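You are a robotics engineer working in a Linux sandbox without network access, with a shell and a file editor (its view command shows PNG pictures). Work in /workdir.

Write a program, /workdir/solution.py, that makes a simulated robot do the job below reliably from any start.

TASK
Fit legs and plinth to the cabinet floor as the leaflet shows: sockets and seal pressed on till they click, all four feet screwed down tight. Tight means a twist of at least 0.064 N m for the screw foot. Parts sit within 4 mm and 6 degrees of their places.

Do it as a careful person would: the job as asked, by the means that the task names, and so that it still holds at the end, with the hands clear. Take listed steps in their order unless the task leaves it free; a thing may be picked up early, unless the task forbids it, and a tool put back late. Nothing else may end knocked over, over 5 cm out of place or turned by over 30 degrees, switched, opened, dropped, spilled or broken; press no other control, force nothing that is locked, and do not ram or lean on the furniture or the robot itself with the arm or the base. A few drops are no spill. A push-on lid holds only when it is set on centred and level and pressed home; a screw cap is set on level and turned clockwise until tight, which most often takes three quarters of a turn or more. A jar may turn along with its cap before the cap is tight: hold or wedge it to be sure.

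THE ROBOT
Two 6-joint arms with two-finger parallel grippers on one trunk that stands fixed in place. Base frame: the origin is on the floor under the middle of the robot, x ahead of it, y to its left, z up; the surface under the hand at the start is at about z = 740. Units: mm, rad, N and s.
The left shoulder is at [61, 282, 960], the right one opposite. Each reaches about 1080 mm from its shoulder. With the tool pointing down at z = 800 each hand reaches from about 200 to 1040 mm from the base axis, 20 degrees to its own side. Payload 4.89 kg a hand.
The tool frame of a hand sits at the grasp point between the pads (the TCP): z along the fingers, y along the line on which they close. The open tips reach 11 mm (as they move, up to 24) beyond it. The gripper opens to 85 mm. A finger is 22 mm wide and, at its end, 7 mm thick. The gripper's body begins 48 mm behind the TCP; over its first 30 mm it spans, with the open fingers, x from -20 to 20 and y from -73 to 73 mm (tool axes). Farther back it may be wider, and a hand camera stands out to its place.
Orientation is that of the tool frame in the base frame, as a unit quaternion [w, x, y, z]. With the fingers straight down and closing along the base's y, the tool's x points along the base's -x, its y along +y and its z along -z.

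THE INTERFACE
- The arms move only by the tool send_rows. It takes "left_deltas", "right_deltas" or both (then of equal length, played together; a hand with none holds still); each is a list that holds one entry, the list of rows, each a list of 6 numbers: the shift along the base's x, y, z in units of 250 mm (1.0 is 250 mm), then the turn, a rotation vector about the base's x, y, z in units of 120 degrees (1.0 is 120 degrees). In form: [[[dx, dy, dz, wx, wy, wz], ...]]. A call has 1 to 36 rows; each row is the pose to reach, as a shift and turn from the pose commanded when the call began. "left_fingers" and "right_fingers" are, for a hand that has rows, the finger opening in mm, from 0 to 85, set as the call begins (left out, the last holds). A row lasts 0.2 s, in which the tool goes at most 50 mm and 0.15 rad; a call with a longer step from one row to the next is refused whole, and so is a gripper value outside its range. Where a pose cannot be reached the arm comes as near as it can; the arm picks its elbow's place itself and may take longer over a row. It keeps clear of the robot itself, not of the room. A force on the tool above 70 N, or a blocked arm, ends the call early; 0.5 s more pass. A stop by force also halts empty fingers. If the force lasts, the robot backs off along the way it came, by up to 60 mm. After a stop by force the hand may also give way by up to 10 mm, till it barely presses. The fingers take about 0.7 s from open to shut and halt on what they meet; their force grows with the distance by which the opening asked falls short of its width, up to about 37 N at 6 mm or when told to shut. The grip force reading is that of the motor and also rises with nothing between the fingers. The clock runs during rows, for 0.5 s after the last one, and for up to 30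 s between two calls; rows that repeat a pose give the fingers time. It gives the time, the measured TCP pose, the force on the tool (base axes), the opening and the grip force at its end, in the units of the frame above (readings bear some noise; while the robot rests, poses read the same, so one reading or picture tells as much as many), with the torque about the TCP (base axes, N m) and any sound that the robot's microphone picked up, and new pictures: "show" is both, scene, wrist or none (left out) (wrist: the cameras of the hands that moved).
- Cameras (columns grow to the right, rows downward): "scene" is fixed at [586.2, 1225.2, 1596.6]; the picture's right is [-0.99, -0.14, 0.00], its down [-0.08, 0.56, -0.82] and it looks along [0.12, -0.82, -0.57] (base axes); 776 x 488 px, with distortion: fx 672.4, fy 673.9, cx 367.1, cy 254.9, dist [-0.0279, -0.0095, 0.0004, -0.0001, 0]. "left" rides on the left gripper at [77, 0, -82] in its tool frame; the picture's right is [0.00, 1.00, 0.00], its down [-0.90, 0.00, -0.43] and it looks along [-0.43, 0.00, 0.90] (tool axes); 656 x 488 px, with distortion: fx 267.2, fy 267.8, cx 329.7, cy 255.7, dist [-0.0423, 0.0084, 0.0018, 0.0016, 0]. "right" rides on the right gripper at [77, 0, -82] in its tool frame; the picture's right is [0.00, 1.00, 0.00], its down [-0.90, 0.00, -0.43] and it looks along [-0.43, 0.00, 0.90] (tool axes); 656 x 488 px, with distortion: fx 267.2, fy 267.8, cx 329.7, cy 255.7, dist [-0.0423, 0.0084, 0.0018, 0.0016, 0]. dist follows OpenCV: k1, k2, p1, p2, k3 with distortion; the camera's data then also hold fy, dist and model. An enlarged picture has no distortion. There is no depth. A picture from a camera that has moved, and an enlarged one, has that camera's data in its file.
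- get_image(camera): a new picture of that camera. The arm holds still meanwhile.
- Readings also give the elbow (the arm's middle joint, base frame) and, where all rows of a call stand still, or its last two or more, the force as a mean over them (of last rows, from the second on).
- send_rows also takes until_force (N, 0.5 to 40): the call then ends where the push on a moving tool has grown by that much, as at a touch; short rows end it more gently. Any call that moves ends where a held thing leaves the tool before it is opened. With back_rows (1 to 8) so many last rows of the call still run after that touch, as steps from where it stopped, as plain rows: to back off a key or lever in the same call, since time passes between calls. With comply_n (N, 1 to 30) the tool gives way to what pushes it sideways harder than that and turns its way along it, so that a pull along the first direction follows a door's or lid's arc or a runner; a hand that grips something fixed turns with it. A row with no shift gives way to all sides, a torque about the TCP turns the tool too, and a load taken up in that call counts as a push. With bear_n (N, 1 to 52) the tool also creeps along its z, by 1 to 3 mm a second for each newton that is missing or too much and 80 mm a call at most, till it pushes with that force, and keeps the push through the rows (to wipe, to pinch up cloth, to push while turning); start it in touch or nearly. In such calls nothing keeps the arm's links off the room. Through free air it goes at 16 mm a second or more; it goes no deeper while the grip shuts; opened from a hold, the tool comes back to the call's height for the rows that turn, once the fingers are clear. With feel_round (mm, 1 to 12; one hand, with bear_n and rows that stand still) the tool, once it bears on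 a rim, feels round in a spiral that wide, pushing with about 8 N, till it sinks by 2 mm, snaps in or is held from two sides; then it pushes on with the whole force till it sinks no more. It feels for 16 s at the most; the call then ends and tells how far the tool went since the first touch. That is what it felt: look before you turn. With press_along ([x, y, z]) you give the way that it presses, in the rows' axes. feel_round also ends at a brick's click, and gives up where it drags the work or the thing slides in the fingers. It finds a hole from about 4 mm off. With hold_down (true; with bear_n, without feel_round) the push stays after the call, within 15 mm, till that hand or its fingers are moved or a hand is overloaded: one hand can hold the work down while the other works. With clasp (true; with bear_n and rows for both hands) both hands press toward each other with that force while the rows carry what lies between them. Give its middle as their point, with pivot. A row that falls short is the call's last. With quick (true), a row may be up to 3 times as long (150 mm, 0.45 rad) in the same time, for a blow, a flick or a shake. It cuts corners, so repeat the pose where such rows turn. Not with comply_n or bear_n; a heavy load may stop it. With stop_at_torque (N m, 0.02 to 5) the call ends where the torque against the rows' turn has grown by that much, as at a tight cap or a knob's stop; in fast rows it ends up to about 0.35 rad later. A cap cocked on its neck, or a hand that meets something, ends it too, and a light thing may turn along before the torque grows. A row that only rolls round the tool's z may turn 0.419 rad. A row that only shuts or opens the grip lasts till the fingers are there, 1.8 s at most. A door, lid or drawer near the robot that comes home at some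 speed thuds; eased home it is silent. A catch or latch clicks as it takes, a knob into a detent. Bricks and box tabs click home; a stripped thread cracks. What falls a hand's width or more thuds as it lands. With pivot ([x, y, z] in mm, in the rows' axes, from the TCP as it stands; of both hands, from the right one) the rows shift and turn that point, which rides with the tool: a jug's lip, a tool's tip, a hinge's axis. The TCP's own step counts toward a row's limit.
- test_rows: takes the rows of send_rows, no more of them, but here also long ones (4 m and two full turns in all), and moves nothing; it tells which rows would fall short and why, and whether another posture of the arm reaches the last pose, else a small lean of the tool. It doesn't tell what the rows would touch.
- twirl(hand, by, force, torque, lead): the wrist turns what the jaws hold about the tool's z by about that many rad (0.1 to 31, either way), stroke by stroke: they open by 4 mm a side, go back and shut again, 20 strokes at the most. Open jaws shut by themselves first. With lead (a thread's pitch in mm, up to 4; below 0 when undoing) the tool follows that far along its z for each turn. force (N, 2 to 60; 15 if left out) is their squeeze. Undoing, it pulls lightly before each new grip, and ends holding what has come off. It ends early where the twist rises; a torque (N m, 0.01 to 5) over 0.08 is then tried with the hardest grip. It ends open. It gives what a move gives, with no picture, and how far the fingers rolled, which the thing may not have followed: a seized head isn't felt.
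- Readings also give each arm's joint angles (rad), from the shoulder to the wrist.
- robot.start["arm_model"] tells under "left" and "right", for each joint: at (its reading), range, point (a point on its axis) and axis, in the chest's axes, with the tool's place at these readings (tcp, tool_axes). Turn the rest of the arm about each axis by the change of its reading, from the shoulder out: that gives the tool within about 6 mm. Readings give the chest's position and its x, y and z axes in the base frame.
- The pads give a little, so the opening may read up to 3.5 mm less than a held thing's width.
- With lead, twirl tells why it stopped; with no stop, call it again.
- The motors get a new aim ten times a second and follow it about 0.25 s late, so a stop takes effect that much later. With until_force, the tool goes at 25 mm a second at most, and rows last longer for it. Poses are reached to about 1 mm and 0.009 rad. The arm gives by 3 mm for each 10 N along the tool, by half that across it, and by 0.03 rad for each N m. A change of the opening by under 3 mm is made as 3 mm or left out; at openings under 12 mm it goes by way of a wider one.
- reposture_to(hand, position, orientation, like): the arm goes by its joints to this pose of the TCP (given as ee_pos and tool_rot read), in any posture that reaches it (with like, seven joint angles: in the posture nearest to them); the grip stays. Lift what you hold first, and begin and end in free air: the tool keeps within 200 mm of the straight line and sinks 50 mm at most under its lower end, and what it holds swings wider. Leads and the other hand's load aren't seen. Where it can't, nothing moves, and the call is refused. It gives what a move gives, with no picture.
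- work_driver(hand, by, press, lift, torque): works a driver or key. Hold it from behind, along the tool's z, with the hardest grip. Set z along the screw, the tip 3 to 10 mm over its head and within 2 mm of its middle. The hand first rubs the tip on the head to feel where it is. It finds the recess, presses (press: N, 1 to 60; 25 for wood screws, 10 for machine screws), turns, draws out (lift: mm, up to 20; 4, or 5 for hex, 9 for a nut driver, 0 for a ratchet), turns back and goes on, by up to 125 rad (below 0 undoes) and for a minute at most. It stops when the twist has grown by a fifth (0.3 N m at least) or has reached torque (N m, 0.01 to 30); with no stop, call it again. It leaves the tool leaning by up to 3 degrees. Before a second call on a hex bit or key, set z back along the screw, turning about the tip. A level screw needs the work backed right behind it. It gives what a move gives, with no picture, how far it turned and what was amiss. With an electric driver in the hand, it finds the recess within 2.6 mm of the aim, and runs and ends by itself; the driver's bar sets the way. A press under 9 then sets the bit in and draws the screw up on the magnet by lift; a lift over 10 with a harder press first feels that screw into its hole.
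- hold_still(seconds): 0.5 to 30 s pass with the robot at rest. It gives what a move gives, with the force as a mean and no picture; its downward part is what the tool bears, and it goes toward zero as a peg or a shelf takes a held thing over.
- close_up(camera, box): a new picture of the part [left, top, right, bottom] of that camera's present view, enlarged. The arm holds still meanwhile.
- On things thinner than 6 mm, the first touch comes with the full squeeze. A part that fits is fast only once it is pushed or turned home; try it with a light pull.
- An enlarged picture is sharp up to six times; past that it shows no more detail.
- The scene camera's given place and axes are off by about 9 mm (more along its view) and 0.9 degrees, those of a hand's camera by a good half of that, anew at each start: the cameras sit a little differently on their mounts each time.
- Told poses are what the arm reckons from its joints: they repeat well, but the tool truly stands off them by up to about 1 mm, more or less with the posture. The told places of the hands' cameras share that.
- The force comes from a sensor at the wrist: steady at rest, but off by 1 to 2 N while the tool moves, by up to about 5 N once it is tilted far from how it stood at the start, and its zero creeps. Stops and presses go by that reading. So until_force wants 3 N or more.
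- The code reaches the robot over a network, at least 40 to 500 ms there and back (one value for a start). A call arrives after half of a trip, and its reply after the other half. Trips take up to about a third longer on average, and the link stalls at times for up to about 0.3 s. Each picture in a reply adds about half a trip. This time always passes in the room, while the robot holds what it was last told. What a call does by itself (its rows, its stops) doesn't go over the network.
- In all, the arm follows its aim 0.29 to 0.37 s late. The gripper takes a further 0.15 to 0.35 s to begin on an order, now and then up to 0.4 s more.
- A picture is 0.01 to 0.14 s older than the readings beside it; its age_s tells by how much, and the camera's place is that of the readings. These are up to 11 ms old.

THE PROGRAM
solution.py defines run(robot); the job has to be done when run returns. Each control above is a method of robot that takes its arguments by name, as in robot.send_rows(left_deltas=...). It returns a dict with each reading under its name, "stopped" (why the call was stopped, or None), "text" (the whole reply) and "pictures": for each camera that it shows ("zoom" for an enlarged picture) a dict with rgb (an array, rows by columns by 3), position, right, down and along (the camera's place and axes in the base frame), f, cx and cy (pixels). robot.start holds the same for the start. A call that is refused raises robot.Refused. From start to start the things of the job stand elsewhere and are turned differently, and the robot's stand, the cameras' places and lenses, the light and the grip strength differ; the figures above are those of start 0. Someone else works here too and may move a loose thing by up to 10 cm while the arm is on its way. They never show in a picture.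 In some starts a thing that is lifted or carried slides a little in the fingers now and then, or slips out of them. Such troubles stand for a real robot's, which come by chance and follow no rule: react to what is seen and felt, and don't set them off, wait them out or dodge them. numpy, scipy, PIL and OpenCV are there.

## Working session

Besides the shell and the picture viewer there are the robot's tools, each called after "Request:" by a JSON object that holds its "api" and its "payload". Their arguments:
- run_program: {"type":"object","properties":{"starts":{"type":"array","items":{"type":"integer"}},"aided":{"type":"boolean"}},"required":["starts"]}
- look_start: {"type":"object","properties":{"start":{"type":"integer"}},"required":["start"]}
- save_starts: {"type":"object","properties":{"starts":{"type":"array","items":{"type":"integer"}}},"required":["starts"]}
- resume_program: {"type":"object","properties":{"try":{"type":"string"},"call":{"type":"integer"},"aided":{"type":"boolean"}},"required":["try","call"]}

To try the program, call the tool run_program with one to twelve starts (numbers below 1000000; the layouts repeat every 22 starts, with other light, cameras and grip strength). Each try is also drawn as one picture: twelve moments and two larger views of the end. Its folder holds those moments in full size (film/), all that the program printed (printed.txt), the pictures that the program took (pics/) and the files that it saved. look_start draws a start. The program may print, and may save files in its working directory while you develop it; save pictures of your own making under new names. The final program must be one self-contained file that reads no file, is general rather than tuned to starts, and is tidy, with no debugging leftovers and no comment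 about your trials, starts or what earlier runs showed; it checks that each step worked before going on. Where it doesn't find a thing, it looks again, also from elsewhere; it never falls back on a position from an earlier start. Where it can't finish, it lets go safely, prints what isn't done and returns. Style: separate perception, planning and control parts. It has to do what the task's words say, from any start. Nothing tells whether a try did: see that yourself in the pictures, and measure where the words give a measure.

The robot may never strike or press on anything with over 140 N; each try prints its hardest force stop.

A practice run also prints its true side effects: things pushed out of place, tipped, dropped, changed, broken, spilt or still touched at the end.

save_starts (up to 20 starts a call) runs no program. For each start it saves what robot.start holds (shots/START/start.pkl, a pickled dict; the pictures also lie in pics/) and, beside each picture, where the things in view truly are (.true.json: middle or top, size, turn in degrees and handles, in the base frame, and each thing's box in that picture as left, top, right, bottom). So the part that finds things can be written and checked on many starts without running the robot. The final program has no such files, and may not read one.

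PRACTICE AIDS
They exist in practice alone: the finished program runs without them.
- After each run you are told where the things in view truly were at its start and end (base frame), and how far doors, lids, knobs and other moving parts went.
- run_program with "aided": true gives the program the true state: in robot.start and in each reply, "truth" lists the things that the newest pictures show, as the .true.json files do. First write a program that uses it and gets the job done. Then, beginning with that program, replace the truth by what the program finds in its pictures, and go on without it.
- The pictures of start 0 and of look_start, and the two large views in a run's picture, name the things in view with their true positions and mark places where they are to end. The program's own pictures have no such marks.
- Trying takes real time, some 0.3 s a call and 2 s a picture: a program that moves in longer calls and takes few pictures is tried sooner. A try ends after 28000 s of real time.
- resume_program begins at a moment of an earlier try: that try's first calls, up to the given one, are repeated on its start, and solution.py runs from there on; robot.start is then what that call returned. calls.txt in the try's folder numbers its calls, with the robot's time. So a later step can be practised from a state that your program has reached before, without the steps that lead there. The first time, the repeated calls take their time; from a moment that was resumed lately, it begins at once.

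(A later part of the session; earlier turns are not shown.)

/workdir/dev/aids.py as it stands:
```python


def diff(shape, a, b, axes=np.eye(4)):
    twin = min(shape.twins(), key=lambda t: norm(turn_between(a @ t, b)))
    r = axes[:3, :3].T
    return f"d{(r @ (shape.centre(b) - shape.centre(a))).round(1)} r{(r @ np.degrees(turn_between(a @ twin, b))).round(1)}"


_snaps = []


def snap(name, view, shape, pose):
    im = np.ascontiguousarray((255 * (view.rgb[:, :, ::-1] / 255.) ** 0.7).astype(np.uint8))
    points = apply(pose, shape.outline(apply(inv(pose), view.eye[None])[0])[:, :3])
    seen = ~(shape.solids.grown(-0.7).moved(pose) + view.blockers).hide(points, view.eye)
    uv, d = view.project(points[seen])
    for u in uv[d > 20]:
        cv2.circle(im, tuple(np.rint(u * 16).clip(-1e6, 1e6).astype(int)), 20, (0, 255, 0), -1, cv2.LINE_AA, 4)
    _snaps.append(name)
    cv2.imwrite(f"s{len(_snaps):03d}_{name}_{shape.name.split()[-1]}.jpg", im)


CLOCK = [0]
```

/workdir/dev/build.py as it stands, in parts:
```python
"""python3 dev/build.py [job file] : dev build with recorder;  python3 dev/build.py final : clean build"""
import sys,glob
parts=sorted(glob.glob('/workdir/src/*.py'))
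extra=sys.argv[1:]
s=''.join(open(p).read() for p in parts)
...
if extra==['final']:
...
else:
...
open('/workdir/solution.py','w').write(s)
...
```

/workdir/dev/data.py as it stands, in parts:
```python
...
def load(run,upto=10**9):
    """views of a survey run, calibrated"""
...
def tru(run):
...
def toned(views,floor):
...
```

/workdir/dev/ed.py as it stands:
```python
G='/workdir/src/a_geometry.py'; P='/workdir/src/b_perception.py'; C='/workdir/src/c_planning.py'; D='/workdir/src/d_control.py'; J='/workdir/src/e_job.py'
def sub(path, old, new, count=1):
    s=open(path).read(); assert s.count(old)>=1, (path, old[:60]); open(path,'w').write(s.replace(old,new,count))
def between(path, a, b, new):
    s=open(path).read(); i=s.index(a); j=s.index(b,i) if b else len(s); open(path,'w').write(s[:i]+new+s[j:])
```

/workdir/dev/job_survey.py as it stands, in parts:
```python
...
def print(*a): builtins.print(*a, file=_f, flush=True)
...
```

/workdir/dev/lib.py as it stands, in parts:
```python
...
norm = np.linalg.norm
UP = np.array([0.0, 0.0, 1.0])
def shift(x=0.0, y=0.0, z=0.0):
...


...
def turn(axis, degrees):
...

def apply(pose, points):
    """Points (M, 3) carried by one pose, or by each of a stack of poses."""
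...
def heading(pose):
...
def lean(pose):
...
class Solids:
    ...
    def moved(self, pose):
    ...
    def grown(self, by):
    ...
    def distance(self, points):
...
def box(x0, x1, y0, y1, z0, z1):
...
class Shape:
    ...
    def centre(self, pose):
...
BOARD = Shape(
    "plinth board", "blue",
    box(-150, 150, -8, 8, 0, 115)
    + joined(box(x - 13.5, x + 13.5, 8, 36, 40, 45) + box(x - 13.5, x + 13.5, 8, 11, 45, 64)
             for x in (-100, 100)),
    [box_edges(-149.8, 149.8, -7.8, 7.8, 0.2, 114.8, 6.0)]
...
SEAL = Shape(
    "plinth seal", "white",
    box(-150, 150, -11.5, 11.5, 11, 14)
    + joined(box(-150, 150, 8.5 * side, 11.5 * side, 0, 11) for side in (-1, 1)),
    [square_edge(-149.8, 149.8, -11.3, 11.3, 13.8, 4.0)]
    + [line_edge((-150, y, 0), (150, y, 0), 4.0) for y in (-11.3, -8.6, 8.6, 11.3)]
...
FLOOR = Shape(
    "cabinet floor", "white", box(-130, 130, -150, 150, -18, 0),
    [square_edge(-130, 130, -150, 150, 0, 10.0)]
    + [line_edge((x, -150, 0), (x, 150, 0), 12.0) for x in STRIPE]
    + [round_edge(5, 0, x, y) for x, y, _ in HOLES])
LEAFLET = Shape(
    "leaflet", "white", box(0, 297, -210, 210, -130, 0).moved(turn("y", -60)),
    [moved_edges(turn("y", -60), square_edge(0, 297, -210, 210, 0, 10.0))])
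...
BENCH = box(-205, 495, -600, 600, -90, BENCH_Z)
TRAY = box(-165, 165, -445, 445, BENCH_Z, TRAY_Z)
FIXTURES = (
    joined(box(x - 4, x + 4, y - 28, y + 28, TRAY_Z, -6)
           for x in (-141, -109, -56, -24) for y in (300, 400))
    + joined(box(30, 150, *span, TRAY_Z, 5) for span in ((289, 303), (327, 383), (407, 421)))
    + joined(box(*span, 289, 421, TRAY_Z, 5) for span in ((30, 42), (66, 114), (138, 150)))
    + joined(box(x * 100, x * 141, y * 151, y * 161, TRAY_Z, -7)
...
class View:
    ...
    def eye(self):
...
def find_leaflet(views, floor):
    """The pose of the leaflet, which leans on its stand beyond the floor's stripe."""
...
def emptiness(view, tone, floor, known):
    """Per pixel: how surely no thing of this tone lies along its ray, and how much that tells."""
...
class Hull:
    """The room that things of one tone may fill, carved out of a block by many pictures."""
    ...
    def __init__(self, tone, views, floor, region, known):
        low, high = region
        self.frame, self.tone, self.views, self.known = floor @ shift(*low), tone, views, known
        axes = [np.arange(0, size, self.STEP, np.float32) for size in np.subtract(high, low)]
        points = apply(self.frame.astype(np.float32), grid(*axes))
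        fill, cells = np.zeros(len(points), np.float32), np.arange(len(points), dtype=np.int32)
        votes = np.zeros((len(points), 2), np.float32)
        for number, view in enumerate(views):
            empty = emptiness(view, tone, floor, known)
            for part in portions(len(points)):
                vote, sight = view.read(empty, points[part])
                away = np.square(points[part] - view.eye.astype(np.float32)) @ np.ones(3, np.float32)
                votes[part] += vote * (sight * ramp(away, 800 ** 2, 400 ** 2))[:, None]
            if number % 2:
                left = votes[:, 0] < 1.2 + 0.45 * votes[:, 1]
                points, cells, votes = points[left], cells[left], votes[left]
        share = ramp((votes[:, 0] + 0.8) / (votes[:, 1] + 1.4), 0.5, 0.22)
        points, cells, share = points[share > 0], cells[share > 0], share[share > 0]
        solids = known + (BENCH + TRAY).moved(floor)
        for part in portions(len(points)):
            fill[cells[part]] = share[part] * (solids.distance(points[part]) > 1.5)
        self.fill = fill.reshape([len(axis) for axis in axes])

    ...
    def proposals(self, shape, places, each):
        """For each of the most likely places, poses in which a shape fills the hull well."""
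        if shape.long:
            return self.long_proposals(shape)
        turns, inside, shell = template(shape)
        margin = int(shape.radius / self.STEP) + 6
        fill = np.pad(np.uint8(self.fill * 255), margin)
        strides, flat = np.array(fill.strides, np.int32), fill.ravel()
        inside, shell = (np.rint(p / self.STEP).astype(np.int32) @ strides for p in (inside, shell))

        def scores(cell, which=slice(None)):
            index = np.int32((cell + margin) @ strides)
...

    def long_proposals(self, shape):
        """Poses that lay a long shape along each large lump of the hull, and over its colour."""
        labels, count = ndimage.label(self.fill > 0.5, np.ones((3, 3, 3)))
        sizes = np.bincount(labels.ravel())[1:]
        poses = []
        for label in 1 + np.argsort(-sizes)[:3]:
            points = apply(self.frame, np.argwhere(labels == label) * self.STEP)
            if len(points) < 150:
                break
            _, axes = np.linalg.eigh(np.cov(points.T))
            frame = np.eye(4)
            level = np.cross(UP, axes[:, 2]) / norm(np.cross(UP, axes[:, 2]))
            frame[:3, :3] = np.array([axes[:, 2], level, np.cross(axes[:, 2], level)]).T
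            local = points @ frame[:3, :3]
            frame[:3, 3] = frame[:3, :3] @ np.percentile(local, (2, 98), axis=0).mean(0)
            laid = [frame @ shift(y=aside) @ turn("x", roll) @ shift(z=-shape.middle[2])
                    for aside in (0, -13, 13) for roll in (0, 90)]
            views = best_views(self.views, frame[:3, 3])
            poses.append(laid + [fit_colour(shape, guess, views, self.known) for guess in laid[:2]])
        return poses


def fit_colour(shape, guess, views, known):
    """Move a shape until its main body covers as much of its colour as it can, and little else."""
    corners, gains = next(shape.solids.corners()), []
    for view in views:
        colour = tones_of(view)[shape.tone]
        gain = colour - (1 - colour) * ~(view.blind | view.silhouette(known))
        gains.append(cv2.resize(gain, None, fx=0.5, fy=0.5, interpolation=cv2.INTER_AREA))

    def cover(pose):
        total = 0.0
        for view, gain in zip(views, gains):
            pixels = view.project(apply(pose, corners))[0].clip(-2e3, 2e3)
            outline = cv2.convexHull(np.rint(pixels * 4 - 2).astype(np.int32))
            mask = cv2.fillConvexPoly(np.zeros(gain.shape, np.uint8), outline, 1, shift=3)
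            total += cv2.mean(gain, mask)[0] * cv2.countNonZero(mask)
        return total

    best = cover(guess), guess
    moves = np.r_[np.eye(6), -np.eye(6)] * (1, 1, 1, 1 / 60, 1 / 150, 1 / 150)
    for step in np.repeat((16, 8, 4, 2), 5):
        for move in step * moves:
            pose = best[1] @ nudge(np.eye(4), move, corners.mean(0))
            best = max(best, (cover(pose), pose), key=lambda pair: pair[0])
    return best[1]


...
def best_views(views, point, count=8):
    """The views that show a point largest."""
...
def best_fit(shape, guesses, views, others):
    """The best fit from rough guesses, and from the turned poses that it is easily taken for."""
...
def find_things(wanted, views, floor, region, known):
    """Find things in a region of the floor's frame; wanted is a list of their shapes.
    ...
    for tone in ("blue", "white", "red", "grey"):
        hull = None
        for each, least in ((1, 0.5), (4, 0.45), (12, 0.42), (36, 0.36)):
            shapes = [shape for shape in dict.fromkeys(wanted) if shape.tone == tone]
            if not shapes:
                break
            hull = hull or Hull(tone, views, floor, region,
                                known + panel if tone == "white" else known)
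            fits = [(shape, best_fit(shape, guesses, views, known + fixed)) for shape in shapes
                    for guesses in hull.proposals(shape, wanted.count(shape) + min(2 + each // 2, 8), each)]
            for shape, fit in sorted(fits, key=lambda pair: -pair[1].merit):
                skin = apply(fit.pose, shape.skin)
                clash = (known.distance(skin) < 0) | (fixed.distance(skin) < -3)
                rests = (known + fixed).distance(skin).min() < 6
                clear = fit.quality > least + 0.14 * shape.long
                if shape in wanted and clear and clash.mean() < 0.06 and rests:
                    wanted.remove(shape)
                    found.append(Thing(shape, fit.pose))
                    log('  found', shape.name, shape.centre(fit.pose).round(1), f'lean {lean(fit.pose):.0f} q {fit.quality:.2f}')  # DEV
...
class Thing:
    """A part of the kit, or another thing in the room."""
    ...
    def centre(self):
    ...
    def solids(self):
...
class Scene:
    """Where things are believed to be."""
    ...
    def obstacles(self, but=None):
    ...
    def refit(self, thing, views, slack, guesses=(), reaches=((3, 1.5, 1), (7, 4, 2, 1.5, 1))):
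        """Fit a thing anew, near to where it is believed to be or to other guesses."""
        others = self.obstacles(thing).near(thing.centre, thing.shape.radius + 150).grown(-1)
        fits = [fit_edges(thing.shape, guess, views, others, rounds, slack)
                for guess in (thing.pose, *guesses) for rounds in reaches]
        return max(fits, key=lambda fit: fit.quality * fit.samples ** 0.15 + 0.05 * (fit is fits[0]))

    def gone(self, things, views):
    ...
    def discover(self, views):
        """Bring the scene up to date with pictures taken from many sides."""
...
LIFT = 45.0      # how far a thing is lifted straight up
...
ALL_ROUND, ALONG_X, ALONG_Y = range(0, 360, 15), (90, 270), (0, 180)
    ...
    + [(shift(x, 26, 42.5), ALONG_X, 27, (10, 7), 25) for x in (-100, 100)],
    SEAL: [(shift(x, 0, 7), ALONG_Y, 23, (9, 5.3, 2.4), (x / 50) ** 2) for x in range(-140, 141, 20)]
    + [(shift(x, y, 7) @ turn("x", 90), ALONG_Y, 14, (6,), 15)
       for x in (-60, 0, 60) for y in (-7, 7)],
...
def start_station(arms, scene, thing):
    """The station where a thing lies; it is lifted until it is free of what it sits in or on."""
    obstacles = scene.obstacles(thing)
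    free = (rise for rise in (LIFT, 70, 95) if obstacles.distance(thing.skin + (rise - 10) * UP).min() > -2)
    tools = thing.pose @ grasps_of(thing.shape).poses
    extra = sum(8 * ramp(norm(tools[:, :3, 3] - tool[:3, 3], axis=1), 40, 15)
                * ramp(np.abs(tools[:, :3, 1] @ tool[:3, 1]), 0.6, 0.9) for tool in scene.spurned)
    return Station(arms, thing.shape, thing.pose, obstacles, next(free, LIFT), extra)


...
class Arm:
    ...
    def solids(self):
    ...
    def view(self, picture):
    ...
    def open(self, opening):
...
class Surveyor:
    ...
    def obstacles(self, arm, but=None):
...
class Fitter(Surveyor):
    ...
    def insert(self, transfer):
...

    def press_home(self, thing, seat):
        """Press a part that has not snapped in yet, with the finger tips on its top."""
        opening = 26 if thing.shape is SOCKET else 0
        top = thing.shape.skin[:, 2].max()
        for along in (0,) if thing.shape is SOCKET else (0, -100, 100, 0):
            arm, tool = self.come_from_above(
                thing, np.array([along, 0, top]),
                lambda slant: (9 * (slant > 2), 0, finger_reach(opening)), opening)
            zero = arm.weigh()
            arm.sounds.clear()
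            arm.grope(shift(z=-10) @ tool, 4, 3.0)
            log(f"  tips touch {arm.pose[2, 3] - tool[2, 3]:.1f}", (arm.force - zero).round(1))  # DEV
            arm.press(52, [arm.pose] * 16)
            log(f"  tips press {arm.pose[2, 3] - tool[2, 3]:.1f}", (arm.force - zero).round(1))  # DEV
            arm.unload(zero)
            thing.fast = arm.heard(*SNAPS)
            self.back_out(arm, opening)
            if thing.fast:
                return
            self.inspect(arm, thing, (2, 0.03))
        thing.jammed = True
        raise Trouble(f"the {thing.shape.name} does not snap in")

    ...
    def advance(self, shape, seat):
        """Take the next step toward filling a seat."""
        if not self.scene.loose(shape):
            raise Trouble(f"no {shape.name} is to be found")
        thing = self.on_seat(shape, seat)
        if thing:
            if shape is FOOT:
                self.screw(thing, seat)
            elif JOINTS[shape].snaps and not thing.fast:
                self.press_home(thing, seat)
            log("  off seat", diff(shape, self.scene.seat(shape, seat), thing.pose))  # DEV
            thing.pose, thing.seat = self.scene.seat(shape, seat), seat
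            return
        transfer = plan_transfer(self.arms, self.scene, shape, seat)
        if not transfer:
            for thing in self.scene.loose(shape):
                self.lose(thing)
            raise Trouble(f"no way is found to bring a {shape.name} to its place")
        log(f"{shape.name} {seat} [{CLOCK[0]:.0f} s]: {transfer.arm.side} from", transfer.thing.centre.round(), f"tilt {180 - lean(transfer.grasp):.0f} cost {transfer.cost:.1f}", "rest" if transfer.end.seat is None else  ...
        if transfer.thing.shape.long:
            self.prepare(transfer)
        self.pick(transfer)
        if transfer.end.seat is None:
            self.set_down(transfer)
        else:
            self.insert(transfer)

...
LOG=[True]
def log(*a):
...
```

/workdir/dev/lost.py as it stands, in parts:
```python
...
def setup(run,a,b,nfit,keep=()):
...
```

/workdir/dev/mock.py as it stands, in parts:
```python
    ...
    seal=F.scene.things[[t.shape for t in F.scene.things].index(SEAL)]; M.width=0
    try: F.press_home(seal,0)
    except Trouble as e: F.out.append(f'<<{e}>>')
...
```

```bash
cd /workdir; python3 - <<'E'
import sys; sys.path.insert(0,'dev')
from ed import *
sub(P,'''            empty = emptiness(view, tone, floor, known)
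''','''            empty, eye = emptiness(view, tone, floor, known), view.eye.astype(np.float32)
''')
sub(P,'np.square(points[part] - view.eye.astype(np.float32)) @','np.square(points[part] - eye) @')
sub(P,'''            fits = [(shape, best_fit(shape, guesses, views, known + fixed)) for shape in shapes
                    for guesses in hull.proposals(shape, wanted.count(shape) + min(2 + each // 2, 8), each)]
''','''            spare = min(2 + each // 2, 8)
            fits = [(shape, best_fit(shape, guesses, views, known + fixed)) for shape in shapes
                    for guesses in hull.proposals(shape, wanted.count(shape) + spare, each)]
''')
sub(P,'''        return max(fits, key=lambda fit: fit.quality * fit.samples ** 0.15 + 0.05 * (fit is fits[0]))''','''        return max(fits,
                   key=lambda fit: fit.quality * fit.samples ** 0.15 + 0.05 * (fit is fits[0]))''')
sub(P,'labels, count = ndimage.label(self.fill','labels, _ = ndimage.label(self.fill')
sub(C,'''    SEAL: [(shift(x, 0, 7), ALONG_Y, 23, (9, 5.3, 2.4), (x / 50) ** 2) for x in range(-140, 141, 20)]''','''    SEAL: [(shift(x, 0, 7), ALONG_Y, 23, (9, 5.3, 2.4), (x / 50) ** 2)
           for x in range(-140, 141, 20)]''')
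sub(C,'''    free = (rise for rise in (LIFT, 70, 95) if obstacles.distance(thing.skin + (rise - 10) * UP).min() > -2)''','''    free = (rise for rise in (LIFT, 70, 95)
            if obstacles.distance(thing.skin + (rise - 10) * UP).min() > -2)''')
sub(J,'def press_home(self, thing, seat):','def press_home(self, thing):'); sub(J,'self.press_home(thing, seat)','self.press_home(thing)')
sub('dev/mock.py','F.press_home(seal,0)','F.press_home(seal)')
E
python3 dev/build.py; export OMP_NUM_THREADS=1; (python3 dev/test_find.py runs/013_start* runs/020_start{73,74,75} > /tmp/f1.txt 2>&1 & python3 dev/test_find.py runs/019_start* runs/020_start{80,81,82} > /tmp/f2.txt 2>&1; wait); cat /tmp/f1.txt /tmp/f2.txt
```

```text
2522 lines
Still running in the background as job /tmp/bash_jobs.1000/c511f2231577 (pid 9930).
```

```bash
cat /tmp/f1.txt /tmp/f2.txt
```

```text
013_start22 31s 16 []
013_start23 31s 16 ['leg tube e8']
013_start24 32s 16 []
013_start25 37s 16 []
013_start26 38s 16 []
013_start27 28s 16 []
013_start28 39s 16 []
013_start29 28s 16 []
013_start30 32s 16 []
013_start31 34s 16 []
013_start35 31s 16 []
013_start36 46s 16 []
020_start73 34s 16 []
020_start74 87s 15 ['MISS plinth clip [836.0, 303.0, 764.0] t0 d24', 'MISS plinth seal [795.0, -285.0, 766.0] t0 d999']
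020_start75 32s 16 []
019_start48 45s 15 ['MISS plinth seal [795.0, -385.0, 766.0] t0 d999']
019_start52 32s 16 []
019_start53 36s 16 []
019_start54 31s 16 []
019_start55 59s 15 ['MISS leg tube [948.0, 210.0, 802.0] t0 d68']
019_start56 30s 16 ['leg tube e13']
019_start59 35s 16 ['leg tube e14']
019_start61 54s 15 ['MISS leg tube [849.0, 385.0, 805.0] t0 d131']
019_start65 35s 16 []
019_start69 35s 16 []
019_start70 41s 16 []
019_start72 37s 16 []
020_start80 40s 16 []
020_start81 30s 16 ['leg tube e27']
020_start82 35s 16 ['leg tube e31']
```

```bash
cd /workdir; cat > /tmp/v8.py <<'E'
import sys; sys.path.insert(0,'/workdir/dev')
from data import *
for run in sys.argv[1:]:
    lib.LOG[0]=False
    L=pickle.load(open(run+'/log.pkl','rb')); n=[i for i,(nm,k,r) in enumerate(L) if nm=='get_image'][23]+1
    views,floor,truth,R=load(run,n); views=toned(views,floor)
    leaf=Thing(LEAFLET,find_leaflet(views,floor)); known=leaf.solids
    b=find_things([BOARD],views,floor,Scene.REGION,known); known+=b[0].solids
    panel = box(-142, 142, -162, 162, -18, 12).moved(floor)
    hull=Hull('white',views,floor,Scene.REGION,known+panel)
    labels,count=ndimage.label(hull.fill>0.5,np.ones((3,3,3))); sizes=np.bincount(labels.ravel())[1:]
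    print(run,n,[t['centre'] for t in truth if 'seal' in t['name']],[l.strip() for l in open(run+'/dev.txt') if 'found plinth seal' in l][:1])
    for l in 1+np.argsort(-sizes)[:5]:
        P=apply(hull.frame,np.argwhere(labels==l)*4.); print('  lump',len(P),P.min(0).round(),P.max(0).round())
    for g in hull.proposals(SEAL,3,1):
        f=best_fit(SEAL,g,views,known+(BENCH + TRAY + FIXTURES + FLOOR.solids).grown(-1).moved(floor)); print('  fit',round(f.quality,2),f.samples,SEAL.centre(f.pose).round(),heading(f.pose).round(),lean(f.pose).round())
E
OMP_NUM_THREADS=1 python3 /tmp/v8.py runs/019_start48 runs/020_start74
```

```text
runs/019_start48 51 [[795.0, -385.0, 766.0]] ['found plinth seal [ 795.8 -385.4  766.3] lean 2 q 0.70']
  lump 25251 [ 894. -630.  744.] [1126. -382.  896.]
  lump 21194 [ 922. -302.  744.] [1126.  114.  896.]
  lump 2782 [ 638. -606.  796.] [ 758. -526.  896.]
  lump 2509 [ 650. -406.  756.] [ 954. -374.  792.]
  lump 1860 [ 754. -630.  744.] [ 898. -534.  896.]
  fit 0.11 1524 [1054. -506.  805.] -119.0 7.0
  fit 0.17 961 [931. -47. 932.] 93.0 45.0
  fit 0.07 593 [ 784. -573.  945.] 179.0 24.0
runs/020_start74 51 [[795.0, -285.0, 766.0]] ['found plinth seal [ 794.8 -284.5  765.7] lean 2 q 0.72']
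  lump 8786 [ 956. -522.  743.] [1124. -198.  895.]
  lump 4710 [980.  -2. 751.] [1100.  178.  879.]
  lump 2780 [996. -86. 751.] [1064.   34.  879.]
  lump 2658 [ 648. -306.  755.] [ 952. -274.  791.]
  lump 1089 [964. 394. 743.] [1080.  418.  799.]
  fit 0.15 1786 [1064. -355.  805.] 105.0 24.0
  fit 0.16 1549 [1066.   96.  818.] 95.0 24.0
  fit 0.12 1299 [947. -56. 898.] 69.0 66.0
```

```bash
cd /workdir; python3 - <<'E'
import sys; sys.path.insert(0,'dev')
from ed import *
between(P,'    def long_proposals(self, shape):','def fit_colour(','''    def lumps(self):
        """The large lumps of the hull: a frame in the middle of each, x along it, and its sizes."""
        for level in (0.5, 0.95):
            labels, _ = ndimage.label(self.fill > level, np.ones((3, 3, 3)))
            counts = np.bincount(labels.ravel())[1:]
            for label in 1 + np.argsort(-counts)[:min(10, np.sum(counts > 150))]:
                points = apply(self.frame, np.argwhere(labels == label) * self.STEP)
                along = np.linalg.eigh(np.cov(points.T))[1][:, 2]
                across = np.cross(UP, along) / max(norm(np.cross(UP, along)), 1e-9)
                frame = np.eye(4)
                frame[:3, :3] = np.array([along, across, np.cross(along, across)]).T
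                ends = np.percentile(points @ frame[:3, :3], (2, 98), axis=0)
                frame[:3, 3] = frame[:3, :3] @ ends.mean(0)
                yield frame, ends[1] - ends[0]

    def long_proposals(self, shape, places):
        """Poses that lay a long shape along the lumps that are most like it in size."""
        length, *others = 2 * shape.solids.halves[0]

        def misfit(lump):
            sizes = lump[1]
            return abs(sizes[0] - length) + abs(sizes[1:].max() - max(others))

        poses = []
        for frame, _ in sorted(self.lumps(), key=misfit)[:places]:
            laid = [frame @ shift(y=aside) @ turn("x", roll) @ shift(z=-shape.middle[2])
                    for aside in (0, -13, 13) for roll in (0, 90)]
            views = best_views(self.views, frame[:3, 3])
            poses.append(laid + [fit_colour(shape, guess, views, self.known) for guess in laid[:2]])
        return poses


''')
sub(P,'return self.long_proposals(shape)','return self.long_proposals(shape, places - 1)')
E
python3 dev/build.py; cat > dev/test_long.py <<'E'
"""find board and seal in the first surveys"""
import sys; sys.path.insert(0,'/workdir/dev')
from data import *
for run in sys.argv[1:]:
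    lib.LOG[0]=False
    L=pickle.load(open(run+'/log.pkl','rb')); n=[i for i,(nm,k,r) in enumerate(L) if nm=='get_image'][23]+1
    views,floor,truth,R=load(run,n); views=toned(views,floor); t0=time.time()
    leaf=Thing(LEAFLET,find_leaflet(views,floor)); known=leaf.solids; t0=time.time()
    found=find_things([BOARD,SEAL],views,floor,Scene.REGION,known); out=[]
    for t in tru(run):
        if t['name'] in('plinth board','plinth seal'):
            th=[x for x in found if x.shape.name==t['name']]
            out.append('MISS '+t['name'] if not th else f"{norm(th[0].centre-t['centre']):.0f}mm/{lean(th[0].pose):.0f}")
    print(run[-11:],'%.0fs'%(time.time()-t0),out,flush=True)
E
export OMP_NUM_THREADS=1; (python3 dev/test_long.py runs/013_start* runs/020_start7* > /tmp/f1.txt 2>&1 & python3 dev/test_long.py runs/019_start* runs/020_start8* > /tmp/f2.txt 2>&1; wait); cat /tmp/f1.txt /tmp/f2.txt | paste - - -
```

```text
2532 lines
Traceback (most recent call last):	  File "/workdir/dev/test_long.py", line 6, in <module>	    L=pickle.load(open(run+'/log.pkl','rb')); n=[i for i,(nm,k,r) in enumerate(L) if nm=='get_image'][23]+1
019_start52 11s ['1mm/0', '1mm/1']	019_start53 11s ['1mm/0', '1mm/1']	019_start54 11s ['1mm/0', '0mm/2']
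019_start55 17s ['2mm/0', '2mm/2']	019_start56 10s ['1mm/0', '2mm/2']	019_start59 10s ['2mm/0', '2mm/1']
019_start61 10s ['1mm/0', '1mm/2']	019_start65 11s ['1mm/0', '1mm/2']	019_start69 11s ['1mm/0', '1mm/1']
019_start70 11s ['1mm/0', '1mm/1']	019_start72 17s ['2mm/0', '1mm/1']	020_start80 10s ['2mm/0', '2mm/2']
020_start81 11s ['1mm/0', '0mm/1']	020_start82 11s ['1mm/0', '2mm/1']	020_start83 19s ['1mm/0', '2mm/2']
020_start84 12s ['1mm/0', '1mm/2']		
```

```bash
cd /workdir; sed -i "s/=='get_image'\]\[23\]+1/=='get_image'][:24][-1]+1/" dev/test_long.py; export OMP_NUM_THREADS=1; (python3 dev/test_long.py runs/013_start* runs/020_start7* > /tmp/f1.txt 2>&1 & python3 dev/test_long.py runs/016_start* runs/018_start* > /tmp/f2.txt 2>&1; wait); cat /tmp/f1.txt /tmp/f2.txt | paste - - -
```

```text
013_start22 12s ['2mm/0', '2mm/2']	013_start23 11s ['1mm/0', '1mm/2']	013_start24 11s ['1mm/0', '1mm/3']
013_start25 11s ['1mm/0', '1mm/2']	013_start26 13s ['1mm/0', '1mm/3']	013_start27 13s ['2mm/0', '3mm/2']
013_start28 12s ['1mm/0', '1mm/4']	013_start29 11s ['2mm/0', '2mm/3']	013_start30 11s ['1mm/0', '2mm/3']
013_start31 11s ['1mm/0', '1mm/3']	013_start35 12s ['1mm/0', '1mm/3']	013_start36 11s ['1mm/0', '1mm/3']
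020_start73 12s ['1mm/0', '2mm/1']	020_start74 12s ['1mm/0', '1mm/2']	020_start75 10s ['1mm/0', '1mm/2']
020_start76 10s ['1mm/0', '0mm/2']	020_start77 11s ['1mm/0', '1mm/1']	020_start78 11s ['1mm/0', '1mm/2']
020_start79 10s ['1mm/0', '1mm/1']	016_start44 11s ['1mm/0', '2mm/2']	016_start45 11s ['1mm/0', '1mm/2']
Traceback (most recent call last):	  File "/workdir/dev/test_long.py", line 6, in <module>	    L=pickle.load(open(run+'/log.pkl','rb')); n=[i for i,(nm,k,r) in enumerate(L) if nm=='get_image'][:24][-1]+1
```

```bash
cd /workdir; cat > /tmp/v9.py <<'E'
import sys; sys.path.insert(0,'/workdir/dev')
from lost import *
def rng(run,t0,t1):
    L=pickle.load(open(f'runs/{run}/log.pkl','rb')); clock=0; out=[]
    for n,(name,kw,r) in enumerate(L):
        clock=r.get('clock',clock)
        if name=='get_image' and t0<clock<t1: out.append(n)
    return out[0],out[-1]
for run,a,b,n in (('020_start76',653,661,15),('020_start76',663,691,15),('020_start78',705,713,15),('020_start78',715,743,15),('020_start79',634,642,15),('020_start79',644,672,15),('020_start77',*rng('020_start77',1796,1817.5),14),('020_start84',*rng('020_start84',2681.5,2715),15)):
    sc,views,truth=setup(run,a,b,n); print(run,len(views),[(t['centre'],t['tilt']) for t in truth if 'seal' in t['name'] or 'board' in t['name'] and n==14]); sc.discover(views)
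E
OMP_NUM_THREADS=1 python3 /tmp/v9.py
```

```text
020_start76 5 [([839.0, -269.0, 773.0], 175)]
  found plinth seal [ 839.7 -268.1  772.7] lean 175 q 0.66
020_start76 14 [([839.0, -269.0, 773.0], 175)]
  found plinth seal [ 840.  -268.1  772.1] lean 175 q 0.66
020_start78 5 [([832.0, -179.0, 759.0], 0)]
  found plinth seal [ 831.  -179.5  759.4] lean 2 q 0.90
020_start78 14 [([832.0, -179.0, 759.0], 0)]
  found plinth seal [ 831.  -179.6  759.3] lean 1 q 0.83
020_start79 5 [([799.0, -386.0, 766.0], 0)]
  found plinth seal [ 798.6 -385.8  766.6] lean 1 q 0.79
020_start79 14 [([799.0, -386.0, 766.0], 0)]
  found plinth seal [ 798.8 -385.9  766.3] lean 1 q 0.77
020_start77 5 [([861.0, -234.0, 772.0], 98), ([794.0, -385.0, 766.0], 0)]
  found plinth board [ 860.6 -233.2  771. ] lean 82 q 0.78
  found plinth seal [ 793.6 -383.6  765.3] lean 1 q 0.87
020_start84 5 [([784.0, -329.0, 766.0], 90)]
  found plinth seal [ 783.7 -328.7  765.9] lean 93 q 0.76
```

```bash
cd /workdir; sed -i 's/^DROPS, WEIGHTS = .*/DROPS, WEIGHTS = 1, (1, 1, 1, 0.5, 1.2, 6)/' dev/job_drop.py; cp -r src src_v7; python3 dev/build.py dev/job_drop.py
```

```text
2580 lines
```

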